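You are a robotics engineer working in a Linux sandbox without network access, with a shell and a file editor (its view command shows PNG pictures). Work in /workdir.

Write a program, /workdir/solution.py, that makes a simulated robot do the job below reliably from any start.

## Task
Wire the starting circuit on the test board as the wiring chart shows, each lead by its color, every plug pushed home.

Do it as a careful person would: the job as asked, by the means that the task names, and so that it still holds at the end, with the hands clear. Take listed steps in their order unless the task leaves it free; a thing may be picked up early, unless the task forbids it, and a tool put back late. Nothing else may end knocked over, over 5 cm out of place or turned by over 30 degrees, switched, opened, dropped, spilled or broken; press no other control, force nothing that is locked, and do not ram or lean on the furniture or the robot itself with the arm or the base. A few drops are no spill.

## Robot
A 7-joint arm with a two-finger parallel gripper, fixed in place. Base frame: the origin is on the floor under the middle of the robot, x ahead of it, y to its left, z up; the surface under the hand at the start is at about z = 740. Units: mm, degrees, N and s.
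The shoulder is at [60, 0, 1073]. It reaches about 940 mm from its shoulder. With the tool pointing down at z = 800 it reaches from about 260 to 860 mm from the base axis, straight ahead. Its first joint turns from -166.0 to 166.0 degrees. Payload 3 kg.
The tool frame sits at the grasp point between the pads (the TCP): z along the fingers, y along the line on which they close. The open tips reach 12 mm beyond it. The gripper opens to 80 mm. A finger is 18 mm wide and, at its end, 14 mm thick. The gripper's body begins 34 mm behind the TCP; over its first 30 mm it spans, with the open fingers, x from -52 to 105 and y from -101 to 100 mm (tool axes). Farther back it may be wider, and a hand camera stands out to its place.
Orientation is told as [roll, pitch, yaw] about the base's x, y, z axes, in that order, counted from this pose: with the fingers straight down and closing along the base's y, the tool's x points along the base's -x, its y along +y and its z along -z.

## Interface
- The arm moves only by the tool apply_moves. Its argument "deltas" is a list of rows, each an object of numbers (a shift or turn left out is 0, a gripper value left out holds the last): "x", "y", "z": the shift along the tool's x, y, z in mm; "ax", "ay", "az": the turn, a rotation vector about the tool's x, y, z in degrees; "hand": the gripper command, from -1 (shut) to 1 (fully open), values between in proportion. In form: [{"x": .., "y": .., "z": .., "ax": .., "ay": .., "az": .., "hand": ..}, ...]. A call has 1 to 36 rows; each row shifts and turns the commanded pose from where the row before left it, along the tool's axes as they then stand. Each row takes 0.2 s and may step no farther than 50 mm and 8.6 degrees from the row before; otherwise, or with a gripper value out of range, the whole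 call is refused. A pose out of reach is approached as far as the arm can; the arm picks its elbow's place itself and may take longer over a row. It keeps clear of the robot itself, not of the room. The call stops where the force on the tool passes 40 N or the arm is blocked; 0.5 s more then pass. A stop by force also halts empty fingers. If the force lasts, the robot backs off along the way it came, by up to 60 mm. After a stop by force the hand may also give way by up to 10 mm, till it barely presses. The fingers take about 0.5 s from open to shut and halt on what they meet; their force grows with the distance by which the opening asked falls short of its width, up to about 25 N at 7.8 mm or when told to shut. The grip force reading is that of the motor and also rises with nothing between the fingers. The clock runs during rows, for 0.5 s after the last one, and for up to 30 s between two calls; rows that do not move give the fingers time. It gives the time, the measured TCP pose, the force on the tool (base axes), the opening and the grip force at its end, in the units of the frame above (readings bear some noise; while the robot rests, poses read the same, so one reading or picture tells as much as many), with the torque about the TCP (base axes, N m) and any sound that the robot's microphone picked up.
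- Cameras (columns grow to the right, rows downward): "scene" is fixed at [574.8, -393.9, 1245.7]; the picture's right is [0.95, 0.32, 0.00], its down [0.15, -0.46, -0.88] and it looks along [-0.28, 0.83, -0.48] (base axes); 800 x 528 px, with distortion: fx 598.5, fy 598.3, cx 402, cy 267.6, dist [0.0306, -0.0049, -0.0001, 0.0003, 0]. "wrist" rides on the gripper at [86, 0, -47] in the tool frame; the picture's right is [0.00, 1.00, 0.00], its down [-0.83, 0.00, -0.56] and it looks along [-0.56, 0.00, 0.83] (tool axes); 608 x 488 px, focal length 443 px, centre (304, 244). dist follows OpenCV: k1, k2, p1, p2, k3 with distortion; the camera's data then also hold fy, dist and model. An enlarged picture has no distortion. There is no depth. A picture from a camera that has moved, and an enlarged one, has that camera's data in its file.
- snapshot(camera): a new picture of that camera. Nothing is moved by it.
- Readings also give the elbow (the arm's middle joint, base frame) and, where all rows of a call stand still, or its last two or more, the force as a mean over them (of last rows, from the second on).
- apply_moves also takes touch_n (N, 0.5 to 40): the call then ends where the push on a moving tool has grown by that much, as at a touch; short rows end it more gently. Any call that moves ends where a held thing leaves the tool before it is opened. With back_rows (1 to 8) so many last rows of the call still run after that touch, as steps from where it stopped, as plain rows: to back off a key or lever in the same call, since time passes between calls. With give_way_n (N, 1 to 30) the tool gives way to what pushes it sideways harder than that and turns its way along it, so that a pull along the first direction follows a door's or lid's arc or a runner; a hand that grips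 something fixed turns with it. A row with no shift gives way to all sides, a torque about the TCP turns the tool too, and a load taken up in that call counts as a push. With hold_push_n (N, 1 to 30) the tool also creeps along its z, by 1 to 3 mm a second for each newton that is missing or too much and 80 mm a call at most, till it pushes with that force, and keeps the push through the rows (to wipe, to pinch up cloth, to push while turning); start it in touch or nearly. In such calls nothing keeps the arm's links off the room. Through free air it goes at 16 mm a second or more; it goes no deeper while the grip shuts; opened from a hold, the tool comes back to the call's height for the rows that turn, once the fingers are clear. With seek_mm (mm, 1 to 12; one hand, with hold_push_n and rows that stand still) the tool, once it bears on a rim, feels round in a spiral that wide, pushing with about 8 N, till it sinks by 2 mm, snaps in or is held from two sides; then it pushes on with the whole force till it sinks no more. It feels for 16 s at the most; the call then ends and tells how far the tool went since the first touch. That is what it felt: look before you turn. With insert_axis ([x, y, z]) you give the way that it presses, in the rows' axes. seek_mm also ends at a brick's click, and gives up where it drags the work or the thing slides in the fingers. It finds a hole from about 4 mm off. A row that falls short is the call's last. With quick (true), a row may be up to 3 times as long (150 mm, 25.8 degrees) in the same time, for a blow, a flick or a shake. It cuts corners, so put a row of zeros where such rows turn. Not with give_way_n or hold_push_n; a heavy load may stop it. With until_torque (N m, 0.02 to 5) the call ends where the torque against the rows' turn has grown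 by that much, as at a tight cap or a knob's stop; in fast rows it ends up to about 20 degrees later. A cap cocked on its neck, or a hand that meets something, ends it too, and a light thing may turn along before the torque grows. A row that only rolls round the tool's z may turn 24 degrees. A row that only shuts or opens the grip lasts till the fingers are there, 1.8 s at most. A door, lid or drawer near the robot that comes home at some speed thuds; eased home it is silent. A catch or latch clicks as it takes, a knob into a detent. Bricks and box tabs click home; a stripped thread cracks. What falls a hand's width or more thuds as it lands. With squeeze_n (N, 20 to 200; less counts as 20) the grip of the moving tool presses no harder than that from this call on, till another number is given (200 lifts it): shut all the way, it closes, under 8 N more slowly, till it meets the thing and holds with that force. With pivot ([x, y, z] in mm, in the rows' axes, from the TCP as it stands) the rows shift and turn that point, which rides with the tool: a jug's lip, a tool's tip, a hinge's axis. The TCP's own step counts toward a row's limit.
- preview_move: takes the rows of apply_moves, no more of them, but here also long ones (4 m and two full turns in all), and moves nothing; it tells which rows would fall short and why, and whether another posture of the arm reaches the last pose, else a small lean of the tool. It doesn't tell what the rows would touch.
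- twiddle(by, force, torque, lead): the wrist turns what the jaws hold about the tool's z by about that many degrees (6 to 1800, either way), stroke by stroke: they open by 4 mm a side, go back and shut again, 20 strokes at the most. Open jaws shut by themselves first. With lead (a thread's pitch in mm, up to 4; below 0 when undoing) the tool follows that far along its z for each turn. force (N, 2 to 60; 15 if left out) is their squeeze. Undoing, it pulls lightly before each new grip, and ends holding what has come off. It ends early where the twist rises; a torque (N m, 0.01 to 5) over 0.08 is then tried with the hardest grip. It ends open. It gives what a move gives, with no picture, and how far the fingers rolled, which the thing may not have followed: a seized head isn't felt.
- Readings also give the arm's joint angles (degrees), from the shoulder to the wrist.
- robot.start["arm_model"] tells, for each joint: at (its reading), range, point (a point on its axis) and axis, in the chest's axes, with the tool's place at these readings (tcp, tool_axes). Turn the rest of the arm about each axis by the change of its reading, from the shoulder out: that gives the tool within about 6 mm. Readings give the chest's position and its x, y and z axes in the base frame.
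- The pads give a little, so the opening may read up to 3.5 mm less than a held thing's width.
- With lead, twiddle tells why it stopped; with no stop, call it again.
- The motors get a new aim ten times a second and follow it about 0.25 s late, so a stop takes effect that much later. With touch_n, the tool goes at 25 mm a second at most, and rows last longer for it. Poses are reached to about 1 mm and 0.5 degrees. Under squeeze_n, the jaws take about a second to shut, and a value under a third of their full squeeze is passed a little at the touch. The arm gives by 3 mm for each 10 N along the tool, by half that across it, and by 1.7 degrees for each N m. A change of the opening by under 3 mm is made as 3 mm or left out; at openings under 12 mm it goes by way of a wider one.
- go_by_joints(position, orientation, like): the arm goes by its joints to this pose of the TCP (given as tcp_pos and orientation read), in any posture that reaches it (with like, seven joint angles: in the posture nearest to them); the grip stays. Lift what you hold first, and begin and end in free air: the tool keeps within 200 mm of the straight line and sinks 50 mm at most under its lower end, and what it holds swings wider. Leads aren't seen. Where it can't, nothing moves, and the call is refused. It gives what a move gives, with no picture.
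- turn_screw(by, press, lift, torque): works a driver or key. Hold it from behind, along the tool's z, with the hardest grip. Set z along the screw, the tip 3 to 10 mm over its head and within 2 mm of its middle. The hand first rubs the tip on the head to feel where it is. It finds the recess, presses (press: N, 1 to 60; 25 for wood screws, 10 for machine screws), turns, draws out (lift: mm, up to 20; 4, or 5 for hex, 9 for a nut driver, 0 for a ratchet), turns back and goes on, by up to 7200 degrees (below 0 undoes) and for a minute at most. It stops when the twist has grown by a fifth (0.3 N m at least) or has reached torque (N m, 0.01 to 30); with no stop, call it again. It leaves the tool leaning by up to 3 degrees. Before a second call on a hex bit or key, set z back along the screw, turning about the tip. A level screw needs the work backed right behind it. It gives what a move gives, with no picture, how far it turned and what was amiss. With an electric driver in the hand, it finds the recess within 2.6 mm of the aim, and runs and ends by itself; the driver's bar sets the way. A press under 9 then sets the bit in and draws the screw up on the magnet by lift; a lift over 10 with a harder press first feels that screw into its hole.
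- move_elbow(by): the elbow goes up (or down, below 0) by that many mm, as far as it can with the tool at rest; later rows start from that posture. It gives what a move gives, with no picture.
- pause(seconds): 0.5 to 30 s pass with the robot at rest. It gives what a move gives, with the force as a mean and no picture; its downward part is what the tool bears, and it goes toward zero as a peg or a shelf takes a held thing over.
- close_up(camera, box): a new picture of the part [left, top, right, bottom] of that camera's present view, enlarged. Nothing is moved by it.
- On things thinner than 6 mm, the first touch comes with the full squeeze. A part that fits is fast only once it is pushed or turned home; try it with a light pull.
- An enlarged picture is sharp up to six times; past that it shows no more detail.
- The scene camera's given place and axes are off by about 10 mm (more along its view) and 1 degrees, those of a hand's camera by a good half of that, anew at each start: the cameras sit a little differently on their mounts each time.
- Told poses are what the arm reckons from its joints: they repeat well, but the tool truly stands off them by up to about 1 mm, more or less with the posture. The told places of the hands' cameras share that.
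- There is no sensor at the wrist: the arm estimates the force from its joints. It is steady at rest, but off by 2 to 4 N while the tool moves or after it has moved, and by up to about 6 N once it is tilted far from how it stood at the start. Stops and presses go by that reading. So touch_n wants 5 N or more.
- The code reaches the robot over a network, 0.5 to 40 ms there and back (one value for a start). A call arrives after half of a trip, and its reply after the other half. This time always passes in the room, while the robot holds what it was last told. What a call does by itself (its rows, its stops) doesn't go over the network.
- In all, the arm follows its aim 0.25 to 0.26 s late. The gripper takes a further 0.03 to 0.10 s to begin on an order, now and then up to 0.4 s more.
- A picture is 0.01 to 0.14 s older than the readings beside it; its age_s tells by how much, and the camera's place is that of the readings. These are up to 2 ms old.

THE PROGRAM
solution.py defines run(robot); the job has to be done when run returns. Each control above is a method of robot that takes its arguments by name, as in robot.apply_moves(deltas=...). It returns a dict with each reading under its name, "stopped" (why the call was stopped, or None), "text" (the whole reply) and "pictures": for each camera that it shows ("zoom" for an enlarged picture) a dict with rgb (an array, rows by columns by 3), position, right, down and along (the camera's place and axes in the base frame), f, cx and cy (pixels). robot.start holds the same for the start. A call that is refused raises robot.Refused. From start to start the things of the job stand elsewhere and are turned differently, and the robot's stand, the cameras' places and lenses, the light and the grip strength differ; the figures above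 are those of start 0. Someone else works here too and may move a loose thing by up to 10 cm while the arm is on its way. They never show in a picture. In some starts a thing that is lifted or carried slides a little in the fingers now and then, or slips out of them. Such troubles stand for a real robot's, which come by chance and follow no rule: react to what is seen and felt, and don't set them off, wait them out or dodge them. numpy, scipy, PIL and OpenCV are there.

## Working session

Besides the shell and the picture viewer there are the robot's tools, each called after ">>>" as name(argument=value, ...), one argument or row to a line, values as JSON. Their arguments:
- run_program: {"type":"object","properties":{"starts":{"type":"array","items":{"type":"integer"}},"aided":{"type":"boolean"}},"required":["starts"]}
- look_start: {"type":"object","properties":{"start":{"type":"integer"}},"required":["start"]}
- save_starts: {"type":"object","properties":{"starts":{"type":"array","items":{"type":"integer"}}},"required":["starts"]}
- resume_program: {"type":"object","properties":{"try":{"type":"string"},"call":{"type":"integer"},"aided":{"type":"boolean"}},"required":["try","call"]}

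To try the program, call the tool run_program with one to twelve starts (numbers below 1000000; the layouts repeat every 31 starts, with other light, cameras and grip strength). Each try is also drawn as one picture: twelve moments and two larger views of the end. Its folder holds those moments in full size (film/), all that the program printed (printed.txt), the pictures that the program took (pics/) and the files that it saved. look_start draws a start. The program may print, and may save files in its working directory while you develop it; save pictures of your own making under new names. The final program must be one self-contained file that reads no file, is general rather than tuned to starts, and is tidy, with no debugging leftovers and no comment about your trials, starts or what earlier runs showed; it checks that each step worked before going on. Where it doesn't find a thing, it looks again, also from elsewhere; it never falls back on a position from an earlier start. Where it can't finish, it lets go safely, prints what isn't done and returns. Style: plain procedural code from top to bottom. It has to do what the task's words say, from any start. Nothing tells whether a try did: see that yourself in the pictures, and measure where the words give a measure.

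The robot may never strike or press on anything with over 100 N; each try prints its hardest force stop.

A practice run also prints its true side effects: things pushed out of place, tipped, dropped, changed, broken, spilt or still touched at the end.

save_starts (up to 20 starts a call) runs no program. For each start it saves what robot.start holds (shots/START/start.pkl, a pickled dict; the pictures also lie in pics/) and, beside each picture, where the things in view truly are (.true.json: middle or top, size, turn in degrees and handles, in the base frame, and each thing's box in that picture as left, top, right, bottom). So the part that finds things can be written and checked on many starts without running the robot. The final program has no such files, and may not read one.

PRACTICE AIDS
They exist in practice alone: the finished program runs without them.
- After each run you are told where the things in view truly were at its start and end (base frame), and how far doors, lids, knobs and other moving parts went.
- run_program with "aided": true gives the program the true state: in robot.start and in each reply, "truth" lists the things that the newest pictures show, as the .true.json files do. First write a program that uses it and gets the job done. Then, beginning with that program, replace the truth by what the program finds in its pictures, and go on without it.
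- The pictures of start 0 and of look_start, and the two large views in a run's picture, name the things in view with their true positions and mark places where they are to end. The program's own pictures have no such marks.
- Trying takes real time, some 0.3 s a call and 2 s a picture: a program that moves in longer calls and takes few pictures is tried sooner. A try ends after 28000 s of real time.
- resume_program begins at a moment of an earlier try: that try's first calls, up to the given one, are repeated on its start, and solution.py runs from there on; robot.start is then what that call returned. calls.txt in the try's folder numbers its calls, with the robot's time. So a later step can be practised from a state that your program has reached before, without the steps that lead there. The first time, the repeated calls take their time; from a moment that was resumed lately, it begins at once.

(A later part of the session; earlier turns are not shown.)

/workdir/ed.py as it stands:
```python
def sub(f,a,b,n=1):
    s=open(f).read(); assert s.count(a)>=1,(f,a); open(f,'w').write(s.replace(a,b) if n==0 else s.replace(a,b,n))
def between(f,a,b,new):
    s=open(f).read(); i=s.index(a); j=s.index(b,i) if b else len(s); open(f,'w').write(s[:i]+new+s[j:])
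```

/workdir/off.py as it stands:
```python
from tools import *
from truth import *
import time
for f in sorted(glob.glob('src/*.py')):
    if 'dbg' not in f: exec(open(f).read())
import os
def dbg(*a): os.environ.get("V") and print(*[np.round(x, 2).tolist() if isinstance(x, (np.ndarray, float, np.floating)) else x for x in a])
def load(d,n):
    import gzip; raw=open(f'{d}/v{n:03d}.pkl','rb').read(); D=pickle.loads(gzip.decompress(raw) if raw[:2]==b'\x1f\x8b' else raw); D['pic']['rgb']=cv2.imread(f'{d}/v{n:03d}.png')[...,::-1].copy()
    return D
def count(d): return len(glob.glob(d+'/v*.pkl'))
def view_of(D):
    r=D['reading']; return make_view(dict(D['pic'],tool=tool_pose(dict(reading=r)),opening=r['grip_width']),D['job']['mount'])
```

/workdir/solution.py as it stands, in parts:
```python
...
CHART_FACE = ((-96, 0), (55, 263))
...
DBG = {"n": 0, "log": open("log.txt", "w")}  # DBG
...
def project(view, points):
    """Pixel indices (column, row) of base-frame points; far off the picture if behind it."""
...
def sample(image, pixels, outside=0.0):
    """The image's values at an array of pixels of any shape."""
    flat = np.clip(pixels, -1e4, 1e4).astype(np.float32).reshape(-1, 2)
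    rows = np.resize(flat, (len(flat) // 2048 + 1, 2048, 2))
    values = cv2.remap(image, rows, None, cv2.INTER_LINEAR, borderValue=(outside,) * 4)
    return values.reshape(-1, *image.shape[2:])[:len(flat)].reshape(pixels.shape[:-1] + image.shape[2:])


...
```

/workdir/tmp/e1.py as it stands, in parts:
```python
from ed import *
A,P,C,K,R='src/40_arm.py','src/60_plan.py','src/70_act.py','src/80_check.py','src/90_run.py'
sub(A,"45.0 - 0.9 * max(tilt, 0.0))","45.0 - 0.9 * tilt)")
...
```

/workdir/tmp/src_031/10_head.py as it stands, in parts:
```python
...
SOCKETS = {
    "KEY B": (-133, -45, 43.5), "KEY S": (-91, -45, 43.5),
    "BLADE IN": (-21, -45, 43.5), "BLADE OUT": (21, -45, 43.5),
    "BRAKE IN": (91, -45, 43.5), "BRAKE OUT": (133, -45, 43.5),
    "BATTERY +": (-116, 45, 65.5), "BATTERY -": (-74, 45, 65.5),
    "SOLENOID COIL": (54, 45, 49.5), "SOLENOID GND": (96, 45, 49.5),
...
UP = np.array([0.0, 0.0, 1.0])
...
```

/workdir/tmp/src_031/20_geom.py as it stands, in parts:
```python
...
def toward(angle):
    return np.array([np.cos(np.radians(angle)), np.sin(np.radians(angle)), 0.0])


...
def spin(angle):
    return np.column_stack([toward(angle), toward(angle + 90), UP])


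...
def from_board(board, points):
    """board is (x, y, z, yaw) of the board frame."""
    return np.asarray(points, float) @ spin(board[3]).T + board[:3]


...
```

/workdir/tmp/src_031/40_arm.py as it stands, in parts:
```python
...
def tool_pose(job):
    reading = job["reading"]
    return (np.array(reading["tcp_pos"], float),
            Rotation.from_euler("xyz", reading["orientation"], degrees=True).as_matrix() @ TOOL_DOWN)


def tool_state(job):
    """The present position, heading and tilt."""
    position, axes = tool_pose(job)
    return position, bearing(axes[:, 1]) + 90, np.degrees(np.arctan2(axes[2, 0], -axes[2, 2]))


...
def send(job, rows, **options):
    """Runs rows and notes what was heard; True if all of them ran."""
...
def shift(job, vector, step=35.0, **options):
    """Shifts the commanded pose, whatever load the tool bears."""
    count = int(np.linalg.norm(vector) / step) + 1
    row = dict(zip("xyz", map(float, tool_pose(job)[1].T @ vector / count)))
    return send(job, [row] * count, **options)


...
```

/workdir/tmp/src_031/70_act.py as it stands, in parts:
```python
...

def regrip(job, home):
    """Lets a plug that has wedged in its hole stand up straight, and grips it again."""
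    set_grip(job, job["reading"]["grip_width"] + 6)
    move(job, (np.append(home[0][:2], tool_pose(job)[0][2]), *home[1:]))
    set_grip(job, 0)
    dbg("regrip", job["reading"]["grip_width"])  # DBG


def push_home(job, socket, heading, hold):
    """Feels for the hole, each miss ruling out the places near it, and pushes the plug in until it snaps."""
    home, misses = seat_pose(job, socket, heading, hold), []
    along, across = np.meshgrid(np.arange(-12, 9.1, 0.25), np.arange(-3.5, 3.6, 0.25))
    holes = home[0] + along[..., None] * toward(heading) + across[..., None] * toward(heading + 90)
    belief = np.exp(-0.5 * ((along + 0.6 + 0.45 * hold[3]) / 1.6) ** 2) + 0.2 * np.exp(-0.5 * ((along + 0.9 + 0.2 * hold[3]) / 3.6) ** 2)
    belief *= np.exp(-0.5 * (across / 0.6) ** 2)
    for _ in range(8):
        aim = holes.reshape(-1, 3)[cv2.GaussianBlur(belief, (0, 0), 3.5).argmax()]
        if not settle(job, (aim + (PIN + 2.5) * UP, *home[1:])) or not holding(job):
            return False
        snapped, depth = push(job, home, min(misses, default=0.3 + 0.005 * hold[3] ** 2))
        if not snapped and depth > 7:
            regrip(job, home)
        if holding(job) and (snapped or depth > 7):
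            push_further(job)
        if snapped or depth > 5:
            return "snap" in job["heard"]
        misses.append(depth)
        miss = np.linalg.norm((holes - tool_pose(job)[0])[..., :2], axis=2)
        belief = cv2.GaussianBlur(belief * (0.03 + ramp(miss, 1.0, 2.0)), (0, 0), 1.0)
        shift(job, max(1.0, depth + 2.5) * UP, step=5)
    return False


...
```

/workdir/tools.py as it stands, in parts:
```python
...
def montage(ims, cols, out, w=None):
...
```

View /workdir/tmp/m1.png

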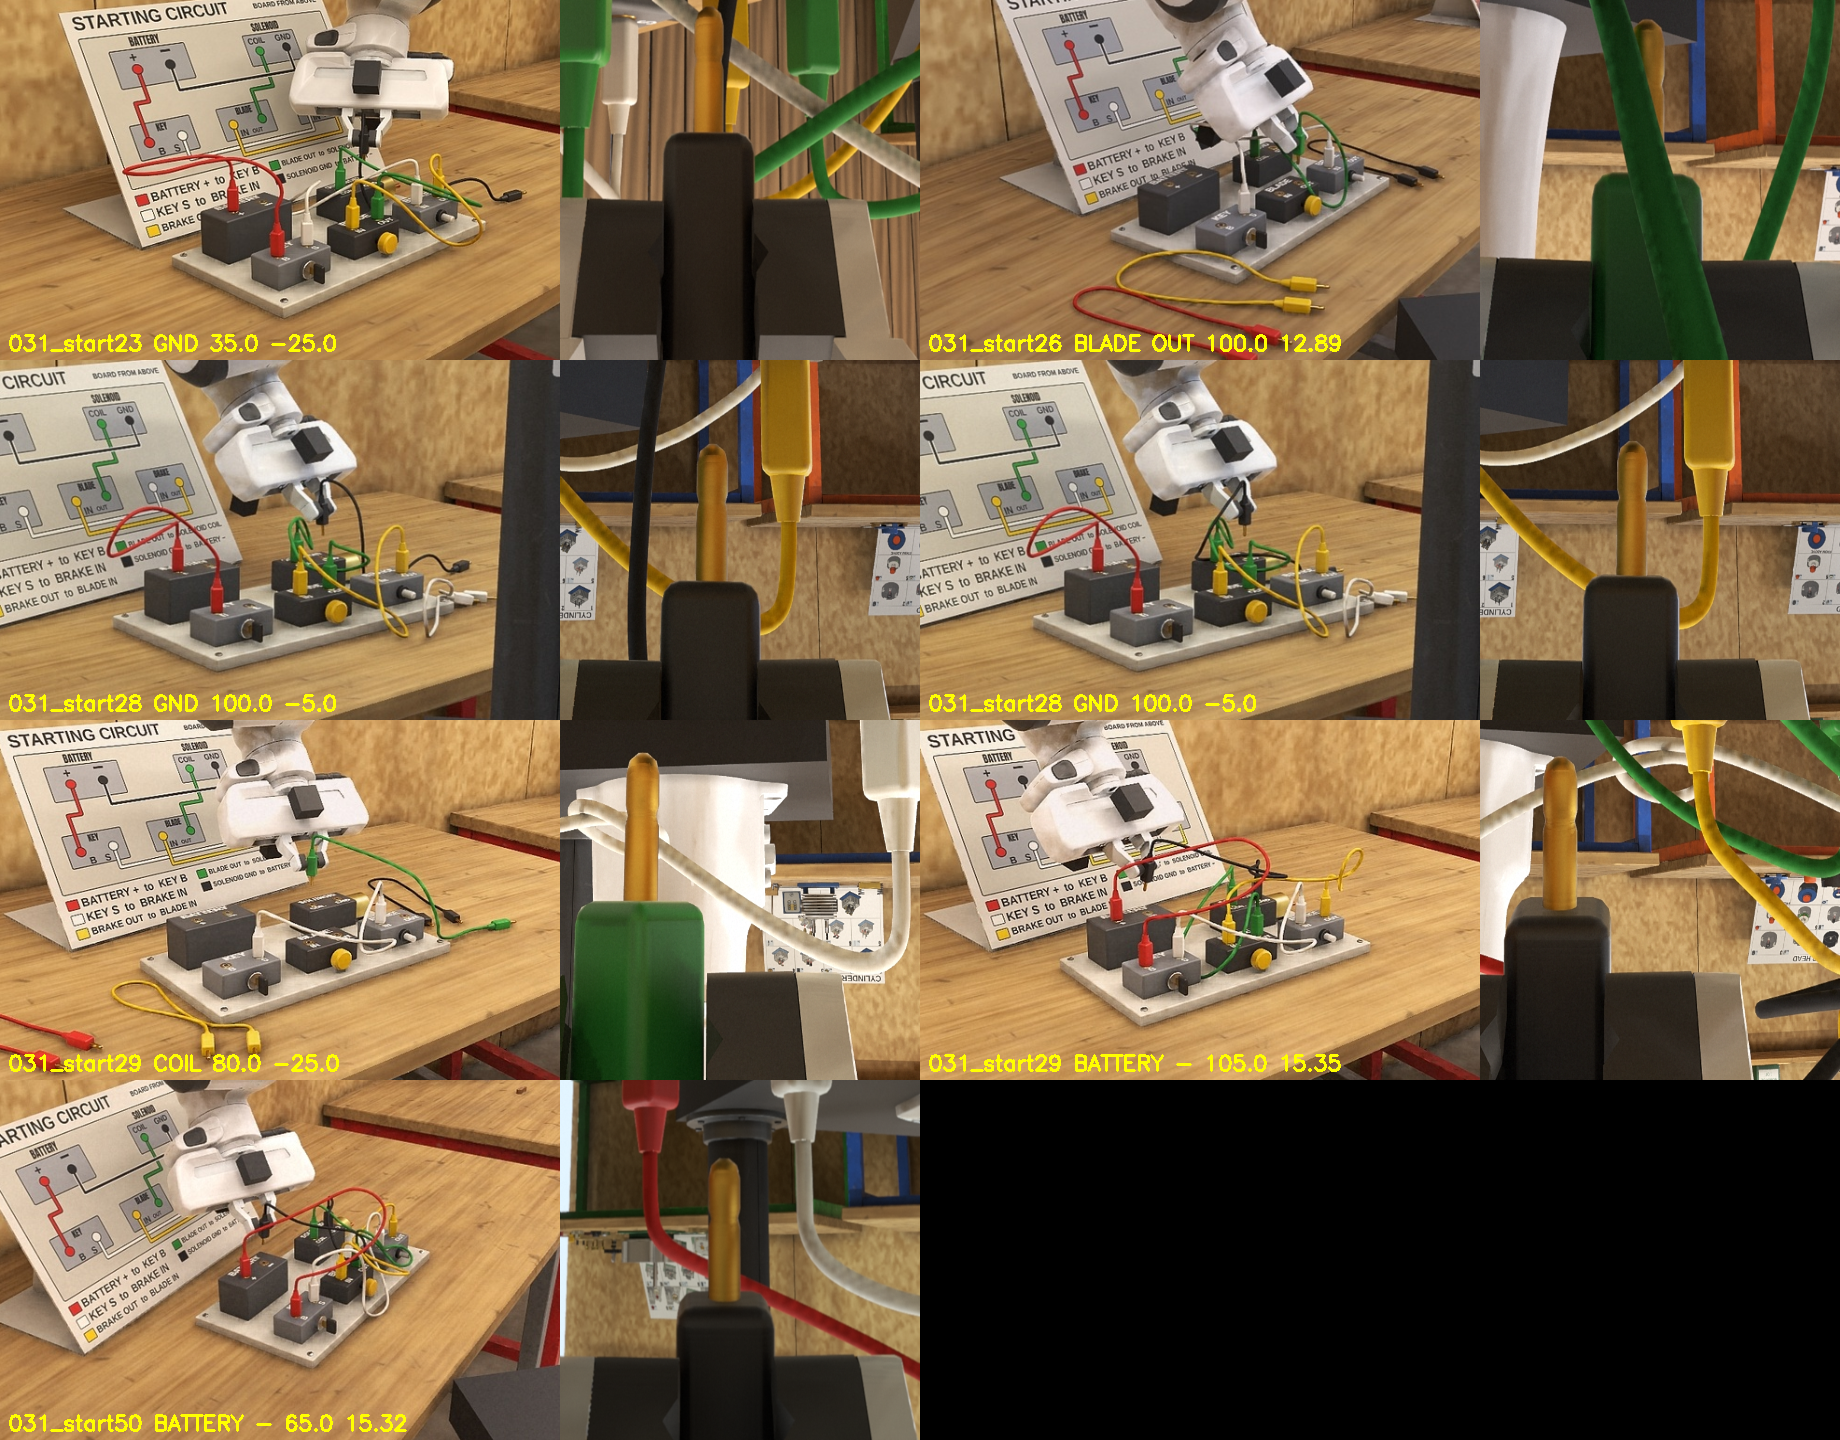

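```bash
cd /workdir && python3 - <<'E'
import re
for s,name in ((29,'BATTERY -'),(50,'BATTERY -'),(29,'SOLENOID COIL'),(23,'SOLENOID GND')):
    d=f'runs/031_start{s}'; L=open(d+'/log.txt').read().split('\n')
    p=next(i for i,l in enumerate(L) if l.startswith('plan '+name)); i=next(i for i in range(p,len(L)) if L[i].startswith('regrip'))
    k=max(j for j in range(i) if L[j].startswith('probe')); t=re.search(r't=(\S+)',L[k+1])[1]
    pic=[l for l in L[:k] if l.startswith('   pic')][-1]
    print(s,L[p],pic,[l for l in open(d+'/calls.txt') if ' '+t+' s' in l])
E
cat > tmp/exp.txt <<'E'
p0=tool_pose(job)[0]; h=tool_state(job)[1]; side=toward(h+90)
name=min(SOCKETS,key=lambda n:np.linalg.norm(from_board(job["board"],SOCKETS[n])-p0))
def show(l):
    r=job["reading"]; p,hh,t=tool_state(job)
    print(l,np.round((p-p0)@spin(h),1),"t %.1f"%t,np.round(np.array(r["force"])@spin(h),1),r.get("heard"),r["stopped"])
tip=from_board(job["board"],SOCKETS[name])-5*UP
shift(job,-6.5*UP,step=2); show("load")
for k in range(2):
  for axis,l,amp in ((side,'pitch',4),(toward(h),'roll',2.5)):
    for a in (amp,-amp,-amp,amp):
      p,A=tool_pose(job); v=A.T@axis*a/2
      send(job,[dict(ax=float(v[0]),ay=float(v[1]),az=float(v[2]))]*2,pivot=(A.T@(tip-p)).tolist()); show(l+' %g'%a)
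      if 'snap' in job['heard']: return
  shift(job,-2*UP); show("more")
E
```

```text
29 plan BATTERY - 105.0 15.35    pic 78 ['715 1114.7 s apply_moves\n']
50 plan BATTERY - 65.0 15.32    pic 71 ['641 987.0 s apply_moves\n']
29 plan SOLENOID COIL 80.0 -25.0    pic 32 ['255 371.9 s apply_moves\n']
23 plan SOLENOID GND 35.0 -25.0    pic 77 ['625 954.5 s apply_moves\n']
```

```bash
cd /workdir && python3 mkres.py runs/031_start29 78 "$(cat tmp/exp.txt)"
```

```text
(no output)
```

>>> resume_program(
  try="031_start29",
  call=715,
)

```text
start 29: the program ran to its end; ended at 1128 s after 20 calls; force stops 1, the hardest at 42 N; side effects: sc black lead is still touched; picture: runs/036_start29/film.png
truly, at the start (base frame, mm): red jumper lead middle [668.0, 305.0, 743.0]; red bullet plug middle [544.0, 276.0, 746.0], turned -67.0 degrees; red bullet plug middle [561.0, 235.0, 746.0], turned -67.0 degrees; white jumper lead middle [652.0, -409.0, 743.0]; white bullet plug middle [528.0, -382.0, 746.0], turned -92.0 degrees; white bullet plug middle [526.0, -426.0, 746.0], turned -92.0 degrees; yellow jumper lead middle [584.0, 132.0, 743.0]; yellow bullet plug middle [482.0, 147.0, 746.0], turned -120.0 degrees; yellow bullet plug middle [460.0, 109.0, 746.0], turned -120.0 degrees; green jumper lead middle [571.0, 270.0, 747.0]; green bullet plug middle [445.0, 276.0, 746.0], turned -83.0 degrees; green bullet plug middle [451.0, 232.0, 746.0], turned -83.0 degrees; black jumper lead middle [718.0, -338.0, 743.0]; black bullet plug middle [606.0, -277.0, 746.0], turned -108.0 degrees; black bullet plug middle [592.0, -319.0, 746.0], turned -108.0 degrees
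truly, at the end (base frame, mm): red jumper lead middle [668.0, 305.0, 743.0]; red bullet plug middle [544.0, 276.0, 746.0], turned -67.0 degrees; red bullet plug middle [561.0, 235.0, 746.0], turned -67.0 degrees; white jumper lead middle [516.0, -54.0, 818.0]; white bullet plug middle [566.0, -151.0, 791.0], turned -144.0 degrees; white bullet plug middle [566.0, 31.0, 791.0], turned 140.0 degrees; yellow jumper lead middle [584.0, 132.0, 743.0]; yellow bullet plug middle [482.0, 147.0, 746.0], turned -120.0 degrees; yellow bullet plug middle [460.0, 109.0, 746.0], turned -120.0 degrees; green jumper lead middle [475.0, -420.0, 746.0]; green bullet plug middle [555.0, -571.0, 746.0], turned 53.0 degrees; green bullet plug middle [541.0, -255.0, 746.0], turned 150.0 degrees; black jumper lead middle [595.0, -71.0, 848.0]; black bullet plug middle [659.0, 16.0, 826.0], turned 14.0 degrees; black bullet plug middle [656.0, -156.0, 797.0], turned 70.0 degrees; wiring chart middle [918.0, -40.0, 873.0], turned -83.0 degrees
load [ 0.1 -0.  -0.2] t -41.5 [-5.6  2.3 19.9] None None
pitch 4 [ 2.  -0.  -0.9] t -45.7 [-5.3  1.8 21.6] None None
pitch -4 [ 0.4 -0.1 -0.3] t -41.6 [-6.1  2.1 21.4] None None
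pitch -4 [-1.6 -0.2  0.1] t -37.3 [-1.   2.1 18.3] None None
pitch 4 [ 0.4 -0.1 -0.3] t -41.1 [-3.5  2.4 18.2] None None
roll 2.5 [ 0.6 -1.1 -0.4] t -41.3 [-2.9  4.4 17.8] None None
roll -2.5 [ 0.7 -0.2 -0.5] t -41.8 [-5.5  2.6 20.9] None None
roll -2.5 [ 0.4  1.1 -0.3] t -41.4 [-4.4 -0.8 22.4] None None
roll 2.5 [ 0.7 -0.3 -0.4] t -41.5 [-4.9  0.7 21.7] None None
more [ 0.8 -0.3 -0.4] t -41.6 [-5.7  1.  23.4] None None
pitch 4 [ 2.4 -0.1 -0.9] t -45.6 [-4.3  1.7 24.8] None None
pitch -4 [ 0.7 -0.3 -0.5] t -41.2 [-3.8  0.9 25.1] None None
pitch -4 [-0.9 -0.1 -0.1] t -37.3 [-2.4  1.9 22. ] None None
pitch 4 [ 0.9 -0.2 -0.4] t -41.3 [-1.1  1.6 23.8] None None
roll 2.5 [ 0.8 -1.2 -0.5] t -41.2 [-4.   2.9 23.7] None None
roll -2.5 [ 1.  -0.3 -0.4] t -41.1 [-3.4  1.4 24.6] None None
roll -2.5 [ 1.2  0.8 -0.3] t -41.3 [-3.8  0.4 25.3] None None
roll 2.5 [ 1.1 -0.2 -0.6] t -41.4 [-4.5  1.3 25.6] None None
more [ 1.1 -0.2 -0.7] t -41.4 [-4.5  1.9 27.2] None None
```

```bash
cd /workdir && python3 mkres.py runs/031_start50 71 "$(cat tmp/exp.txt)"
```

```text
(no output)
```

>>> resume_program(
  try="031_start50",
  call=641,
)

```text
start 50: the program ran to its end; ended at 992 s after 3 calls; force stops 0; side effects: sc black lead is still touched; picture: runs/037_start50/film.png
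truly, at the start (base frame, mm): red jumper lead middle [220.0, 648.0, 743.0]; red bullet plug middle [144.0, 545.0, 746.0], turned -26.0 degrees; red bullet plug middle [184.0, 525.0, 746.0], turned -26.0 degrees; white jumper lead middle [759.0, 99.0, 743.0]; white bullet plug middle [643.0, 45.0, 746.0], turned -55.0 degrees; white bullet plug middle [668.0, 9.0, 746.0], turned -55.0 degrees; yellow jumper lead middle [321.0, 559.0, 743.0]; yellow bullet plug middle [227.0, 512.0, 746.0], turned -60.0 degrees; yellow bullet plug middle [249.0, 474.0, 746.0], turned -60.0 degrees; green jumper lead middle [125.0, 741.0, 743.0]; green bullet plug middle [71.0, 625.0, 746.0], turned -15.0 degrees; green bullet plug middle [113.0, 614.0, 746.0], turned -15.0 degrees; black jumper lead middle [543.0, 145.0, 743.0]; black bullet plug middle [433.0, 81.0, 746.0], turned -50.0 degrees; black bullet plug middle [462.0, 47.0, 746.0], turned -50.0 degrees
truly, at the end (base frame, mm): red jumper lead middle [313.0, 339.0, 883.0]; red bullet plug middle [353.0, 433.0, 813.0], turned -75.0 degrees; red bullet plug middle [278.0, 381.0, 791.0], turned 155.0 degrees; white jumper lead middle [350.0, 272.0, 802.0]; white bullet plug middle [436.0, 223.0, 791.0], turned -25.0 degrees; white bullet plug middle [308.0, 351.0, 791.0], turned -91.0 degrees; yellow jumper lead middle [362.0, 254.0, 826.0]; yellow bullet plug middle [466.0, 193.0, 791.0], turned -14.0 degrees; yellow bullet plug middle [357.0, 302.0, 791.0], turned -140.0 degrees; green jumper lead middle [413.0, 243.0, 809.0]; green bullet plug middle [387.0, 272.0, 791.0], turned -35.0 degrees; green bullet plug middle [474.0, 313.0, 797.0], turned -106.0 degrees; black jumper lead middle [400.0, 311.0, 837.0];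 black bullet plug middle [384.0, 403.0, 813.0], turned 20.0 degrees; black bullet plug middle [503.0, 283.0, 797.0], turned 110.0 degrees; wiring chart middle [525.0, 577.0, 873.0], turned -42.0 degrees
load [ 0.1  0.1 -0.1] t -40.8 [ 3.8  1.2 16.5] None None
pitch 4 [ 2.   0.  -4.6] t -44.7 [3.7 0.8 9.1] snap None
```

```bash
cd /workdir; PYTHONPATH=. python3 - <<'E'
from ed import *
C='src/70_act.py'
between(C,"def regrip(","def push_home(",'''def wiggle(job, socket):
    """Frees a pin that has wedged in its hole: pushes on it while the hand leans to and fro about it."""
    start = tool_pose(job)[0][2]
    if shift(job, -6.5 * UP, step=2):
        position, axes = tool_pose(job)
        pin = axes.T @ (from_board(job["board"], SOCKETS[socket]) - 5 * UP - position)
        if send(job, [{"ay": turn} for turn in (-2, -2, 0, 2, 2, 2, 2, 0, -2, -2)], pivot=pin.tolist()):
            shift(job, max(0.0, 6.5 - start + tool_pose(job)[0][2]) * UP, step=3)
    dbg("regrip", start - tool_pose(job)[0][2])  # DBG


''')
sub(C,"            regrip(job, home)","            wiggle(job, socket)")
E
cat src/*.py > solution.py
cat > t_chart.py <<'E'
from off import *
def chart_views(runs):
    for d in sorted(sum([glob.glob(f'runs/{r}_start*') for r in runs],[])):
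        L=open(d+'/log.txt').read().split('\n')
        i=next(k for k,l in enumerate(L) if l.startswith('chart')); n=int([l for l in L[:i] if l.startswith('   pic')][-1].split()[1])
        yield d,view_of(load(d,n)),load(d,n+1)['job']
if __name__=='__main__':
    ims=[]
    foot,top=np.array(CHART_FACE,float); Ln=np.linalg.norm(top-foot); print(Ln)
    a,s=np.meshgrid(np.arange(-220,221,0.5),np.arange(315,-10,-0.5))
    for d,view,job in chart_views(['031','027']):
        pts=np.concatenate([a[...,None],foot+s[...,None]/Ln*(top-foot)],-1)
        ims.append(sample(view['rgb'],project(view,from_board(job['chart'],pts)))[...,::-1])
    mean=np.mean(ims,0).astype(np.uint8)
    montage([mean,ims[2]],2,'tmp/m1.png',w=882)
E
python3 t_chart.py
```

```text
303.2655601943617
```

View /workdir/tmp/m1.png

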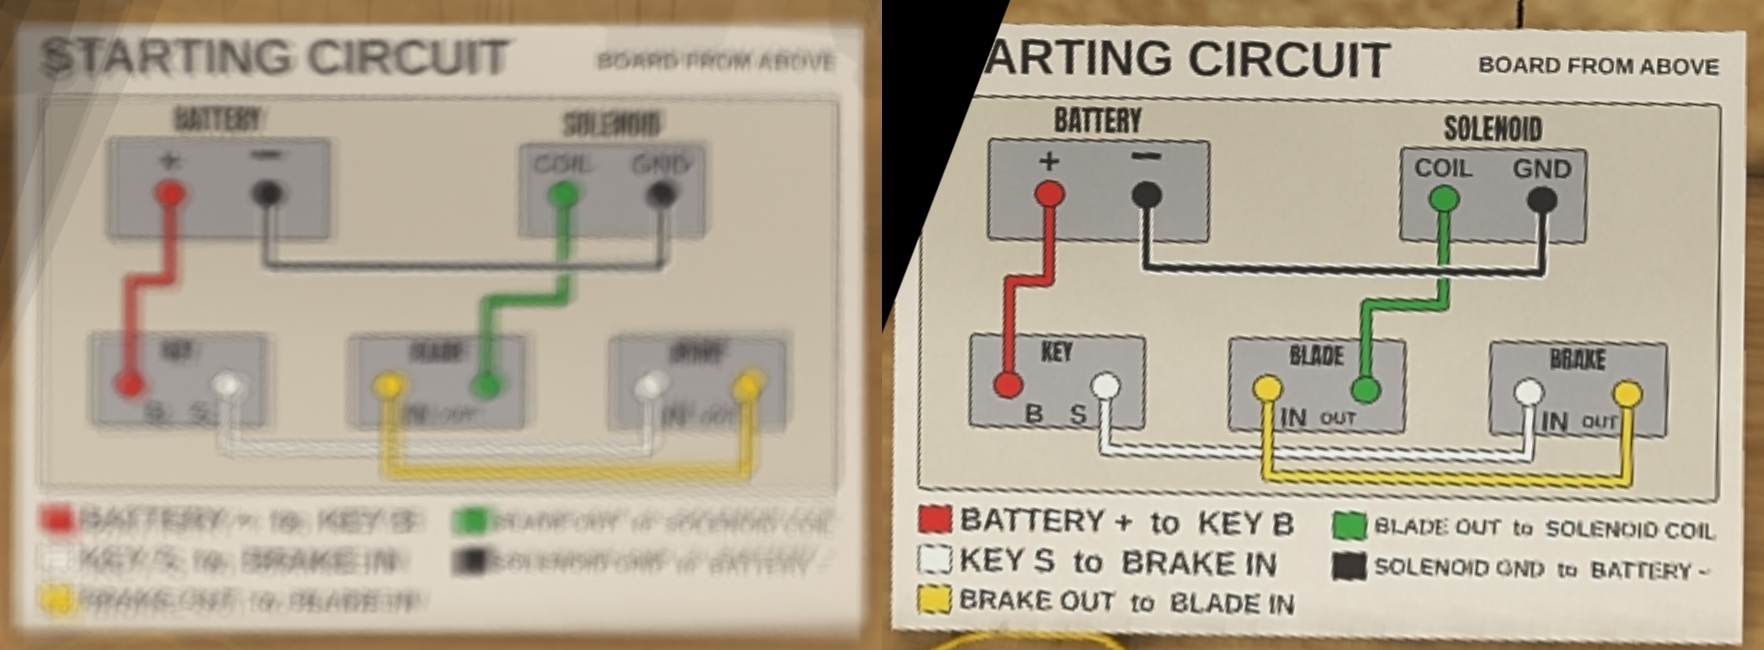

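```bash
cd /workdir && wc -l src/*.py && cat src/10_head.py src/15_dbg.py src/20_geom.py
```

```text
   62 src/10_head.py
   40 src/15_dbg.py
   80 src/20_geom.py
   52 src/30_board.py
  282 src/40_arm.py
  116 src/45_calib.py
  205 src/50_plugs.py
   47 src/55_hold.py
  223 src/60_plan.py
  394 src/70_act.py
  100 src/80_check.py
   51 src/90_run.py
 1652 total
"""Wires the starting circuit on the test board.

Each plug is taken from the bench with the hand leaning over its cable, turned
upright, and pushed into its socket until it snaps.  Units: mm, degrees, N.

Board frame: origin on the bench under the middle of the board, u along the
board (left to right on the chart), v toward the chart, z up.
The hand's attitude is a heading (where its camera side points) and a tilt
about the closing line (above 0: camera side raised).
"""
from contextlib import suppress

import cv2
import numpy as np
from scipy.optimize import least_squares, minimize
from scipy.spatial.transform import Rotation

# The circuit as the chart gives it: colour and the two sockets.
CHART = {
    "white": ("BRAKE IN", "KEY S"),
    "green": ("BLADE OUT", "SOLENOID COIL"),
    "yellow": ("BLADE IN", "BRAKE OUT"),
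    "red": ("KEY B", "BATTERY +"),
    "black": ("SOLENOID GND", "BATTERY -"),
}

# The board: socket mouths, and solid parts as (u0, u1, v0, v1, top).
SOCKETS = {
    "KEY B": (-133, -45, 43.5), "KEY S": (-91, -45, 43.5),
    "BLADE IN": (-21, -45, 43.5), "BLADE OUT": (21, -45, 43.5),
    "BRAKE IN": (91, -45, 43.5), "BRAKE OUT": (133, -45, 43.5),
    "BATTERY +": (-116, 45, 65.5), "BATTERY -": (-74, 45, 65.5),
    "SOLENOID COIL": (54, 45, 49.5), "SOLENOID GND": (96, 45, 49.5),
}
PLATE = (-170, 170, -90, 90, 12)
DARK_BLOCKS = [(-142, -47, 23, 70, 64), (36, 115, 25, 68, 48), (-37, 37, -64, -21, 42)]
GREY_BLOCKS = [(-149, -75, -64, -21, 42), (75, 149, -64, -21, 42)]
FITTINGS = [(115, 149, 28, 63, 47), (149, 162, 33, 58, 35), (-122, -102, -93, -64, 38),
            (-13, 13, -86, -64, 40), (103, 121, -85, -64, 36)]
BENCH_Z = 740.0

# The chart's face: its width, and (v, z) of its foot and top in its own frame.
CHART_WIDTH = 420.0
CHART_FACE = ((-96, 0), (55, 263))

BODY, PIN = 26.0, 14.0  # lengths of a plug's body and pin

LANE = 255.0  # how far from the first socket a lead's free plug is laid
HANG = 440.0  # height of the TCP over the bench at which a lead hangs clear
TETHER = 275.0  # how far a plug may go from the other one once that is seated

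LEAN = 49.0  # tilt at which a plug is taken for plugging in
PLUGGING = (0, LEAN)  # a grip is the hand's turn from the pin's heading, and its tilt
MOVING = [(turn + skew, tilt) for skew, tilt in ((0, 0), (0, 22), (-18, 0), (18, 0), (0, -20), (0, 36), (-18, 22), (18, 22))
          for turn in (0, 180)]  # grips for laying a lead elsewhere
GRIP_BACK, GRIP_RISE = 6.0, 9.5  # for plugging in, the TCP lies so far behind the body's middle and above it
HOVER = 40.0  # height of a plug's body over its socket before it is put in
CRUISE = 245.0  # height of the TCP over the bench at which the empty hand travels

UP = np.array([0.0, 0.0, 1.0])
TOOL_DOWN = np.diag([-1.0, 1.0, -1.0])

import gzip, pickle, time  # DBG
DBG = {"n": 0, "log": open("log.txt", "w")}  # DBG
def dbg(*a):  # DBG
    print(*[np.round(x, 2).tolist() if isinstance(x, (np.ndarray, float, np.floating)) else x for x in a], file=DBG["log"], flush=True)  # DBG
def dbg_move(job, rows, options):  # DBG
    r = job["reading"]; p, h, t = tool_state(job)  # DBG
    dbg("   mv t=%.1f n=%d" % (r["t"], len(rows)), np.round(to_board(job["board"], p) if "board" in job else p, 1), "sw %.0f tilt %.0f" % (swing_of(p, h, t), t), "F", r["force"], "w", r["grip_width"], np.round(r["joint angles"]).astype(int).tolist(), r.get("heard", ""), (r["stopped"] or "")[:90])  # DBG
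    if job["seated"] and len(rows) > 2: dbg_truth(job)  # DBG
def dbg_truth(job, show=False):  # DBG
    if "truth" not in job["robot"].start: return  # DBG
    T = job["robot"].snapshot(camera="scene")["truth"]  # DBG
    old = DBG.setdefault("z", {})  # DBG
    for x in T:  # DBG
        if "chart" in x["name"]:  # DBG
            if np.linalg.norm(np.subtract(DBG.setdefault("chart", x["centre"]), x["centre"])) > 2: dbg("CHART MOVED", DBG["chart"], x["centre"]); DBG["chart"] = x["centre"]  # DBG
    for name in job["seated"]:  # DBG
        colour = next(c for c in CHART if name in CHART[c]); home = from_board(job["board"], SOCKETS[name]); home[2] = 740 + SOCKETS[name][2] + 7.5  # DBG
        x = min((x for x in T if colour in x["name"] and "plug" in x["name"]), key=lambda x: np.linalg.norm(x["centre"] - home), default=None)  # DBG
        if x is None or np.linalg.norm(x["centre"] - home) > 38:  # DBG
            if show: dbg("TRUE", name, "unseen")  # DBG
            continue  # DBG
        z = (x["centre"][2] + sum(x["foot_top_z"])) / 3 - home[2]  # DBG
        if show: dbg("TRUE", name, z, x["yaw"], x.get("tilt"))  # DBG
        elif abs(z - old.get(name, 0)) > 0.9: dbg("LIFT", name, z); old[name] = z; dbg_scene(job, "lift " + name)  # DBG
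def dbg_picture(job, picture):  # DBG
    DBG["n"] += 1  # DBG
    truth = None  # DBG
    gzip.open("v%03d.pkl" % DBG["n"], "wb", 1).write(pickle.dumps(dict(pic={k: v for k, v in picture.items() if k != "rgb"}, reading={k: v for k, v in job["reading"].items() if k != "pictures"}, job={k: v for k, v in job.items() if k in ("board", "mount", "chart", "seated", "loose", "grasp", "shoulder", "limits", "map", "top")})))  # DBG
    cv2.imwrite("v%03d.png" % DBG["n"], picture["rgb"][..., ::-1])  # DBG
    dbg("   pic", DBG["n"])  # DBG
def dbg_scene(job, label):  # DBG
    if "scene" not in DBG:  # DBG
        view = make_view(job["robot"].start["pictures"]["scene"])  # DBG
        px = project(view, from_board(job["board"], [(u, v, z) for u in (-400, 400) for v in (-150, 100) for z in (0, 300)]))  # DBG
        DBG["scene"] = [int(max(0, px[:, 0].min())), int(max(0, px[:, 1].min())), int(min(799, px[:, 0].max())), int(min(527, px[:, 1].max()))]  # DBG
    DBG["s"] = DBG.get("s", 0) + 1  # DBG
    im = job["robot"].close_up(camera="scene", box=DBG["scene"])["pictures"]["zoom"]["rgb"][..., ::-1].copy()  # DBG
    cv2.putText(im, "%d %s" % (DBG["s"], label), (8, 28), 0, 0.9, (255, 255, 0), 2)  # DBG
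    cv2.imwrite("s%03d.jpg" % DBG["s"], im)  # DBG
    dbg("   scene", DBG["s"], label)  # DBG

# ---------------------------------------------------------------- geometry

def toward(angle):
    return np.array([np.cos(np.radians(angle)), np.sin(np.radians(angle)), 0.0])


def bearing(vector):
    return np.degrees(np.arctan2(vector[1], vector[0]))


def wrap(angle, middle=0.0):
    return (angle - middle + 180.0) % 360.0 - 180.0 + middle


def spin(angle):
    return np.column_stack([toward(angle), toward(angle + 90), UP])


def turned(rotation_vector):
    return cv2.Rodrigues(np.radians(np.asarray(rotation_vector, float)))[0]


def attitude(heading, tilt):
    sin, cos = np.sin(np.radians(tilt)), np.cos(np.radians(tilt))
    x, z = cos * toward(heading) + sin * UP, sin * toward(heading) - cos * UP
    return np.column_stack([x, np.cross(z, x), z])


def from_board(board, points):
    """board is (x, y, z, yaw) of the board frame."""
    return np.asarray(points, float) @ spin(board[3]).T + board[:3]


def to_board(board, points):
    return (np.asarray(points, float) - board[:3]) @ spin(board[3])


def camera_of(picture, mount=np.zeros(6)):
    """Place and axes of a picture's camera, corrected by a shift and a turn of its mount."""
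    axes = np.column_stack([picture["right"], picture["down"], picture["along"]])
    return np.asarray(picture["position"]) + axes @ mount[:3], axes @ turned(mount[3:])


def project(view, points):
    """Pixel indices (column, row) of base-frame points; far off the picture if behind it."""
    local = (np.asarray(points, float) - view["eye"]) @ view["axes"]
    x, y = (local[..., k] / np.maximum(local[..., 2], 1.0) for k in (0, 1))
    if "dist" in view:
        k1, k2, p1, p2, k3 = view["dist"]
        rr = np.minimum(x * x + y * y, 2.0)
        gain = 1 + rr * (k1 + rr * (k2 + rr * k3))
        x, y = (x * gain + 2 * p1 * x * y + p2 * (rr + 2 * x * x),
                y * gain + 2 * p2 * x * y + p1 * (rr + 2 * y * y))
    return np.stack([view["f"] * x + view["cx"], view.get("fy", view["f"]) * y + view["cy"]], -1) - 0.5


def make_view(picture, mount=np.zeros(6)):
    eye, axes = camera_of(picture, mount)
    return dict(picture, eye=eye, axes=axes)


def sample(image, pixels, outside=0.0):
    """The image's values at an array of pixels of any shape."""
    flat = np.clip(pixels, -1e4, 1e4).astype(np.float32).reshape(-1, 2)
    rows = np.resize(flat, (len(flat) // 2048 + 1, 2048, 2))
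    values = cv2.remap(image, rows, None, cv2.INTER_LINEAR, borderValue=(outside,) * 4)
    return values.reshape(-1, *image.shape[2:])[:len(flat)].reshape(pixels.shape[:-1] + image.shape[2:])


def level_grid(middle, half, cell):
    """Square grid of level points; columns run along x and rows along y."""
    steps = np.arange(-round(half / cell), round(half / cell) + 1) * cell
    x, y = np.meshgrid(steps, steps)
    return np.stack([x, y, np.zeros_like(x)], -1) + middle


def ramp(value, zero, one):
    return np.clip((value - zero) / (one - zero), 0.0, 1.0)
```

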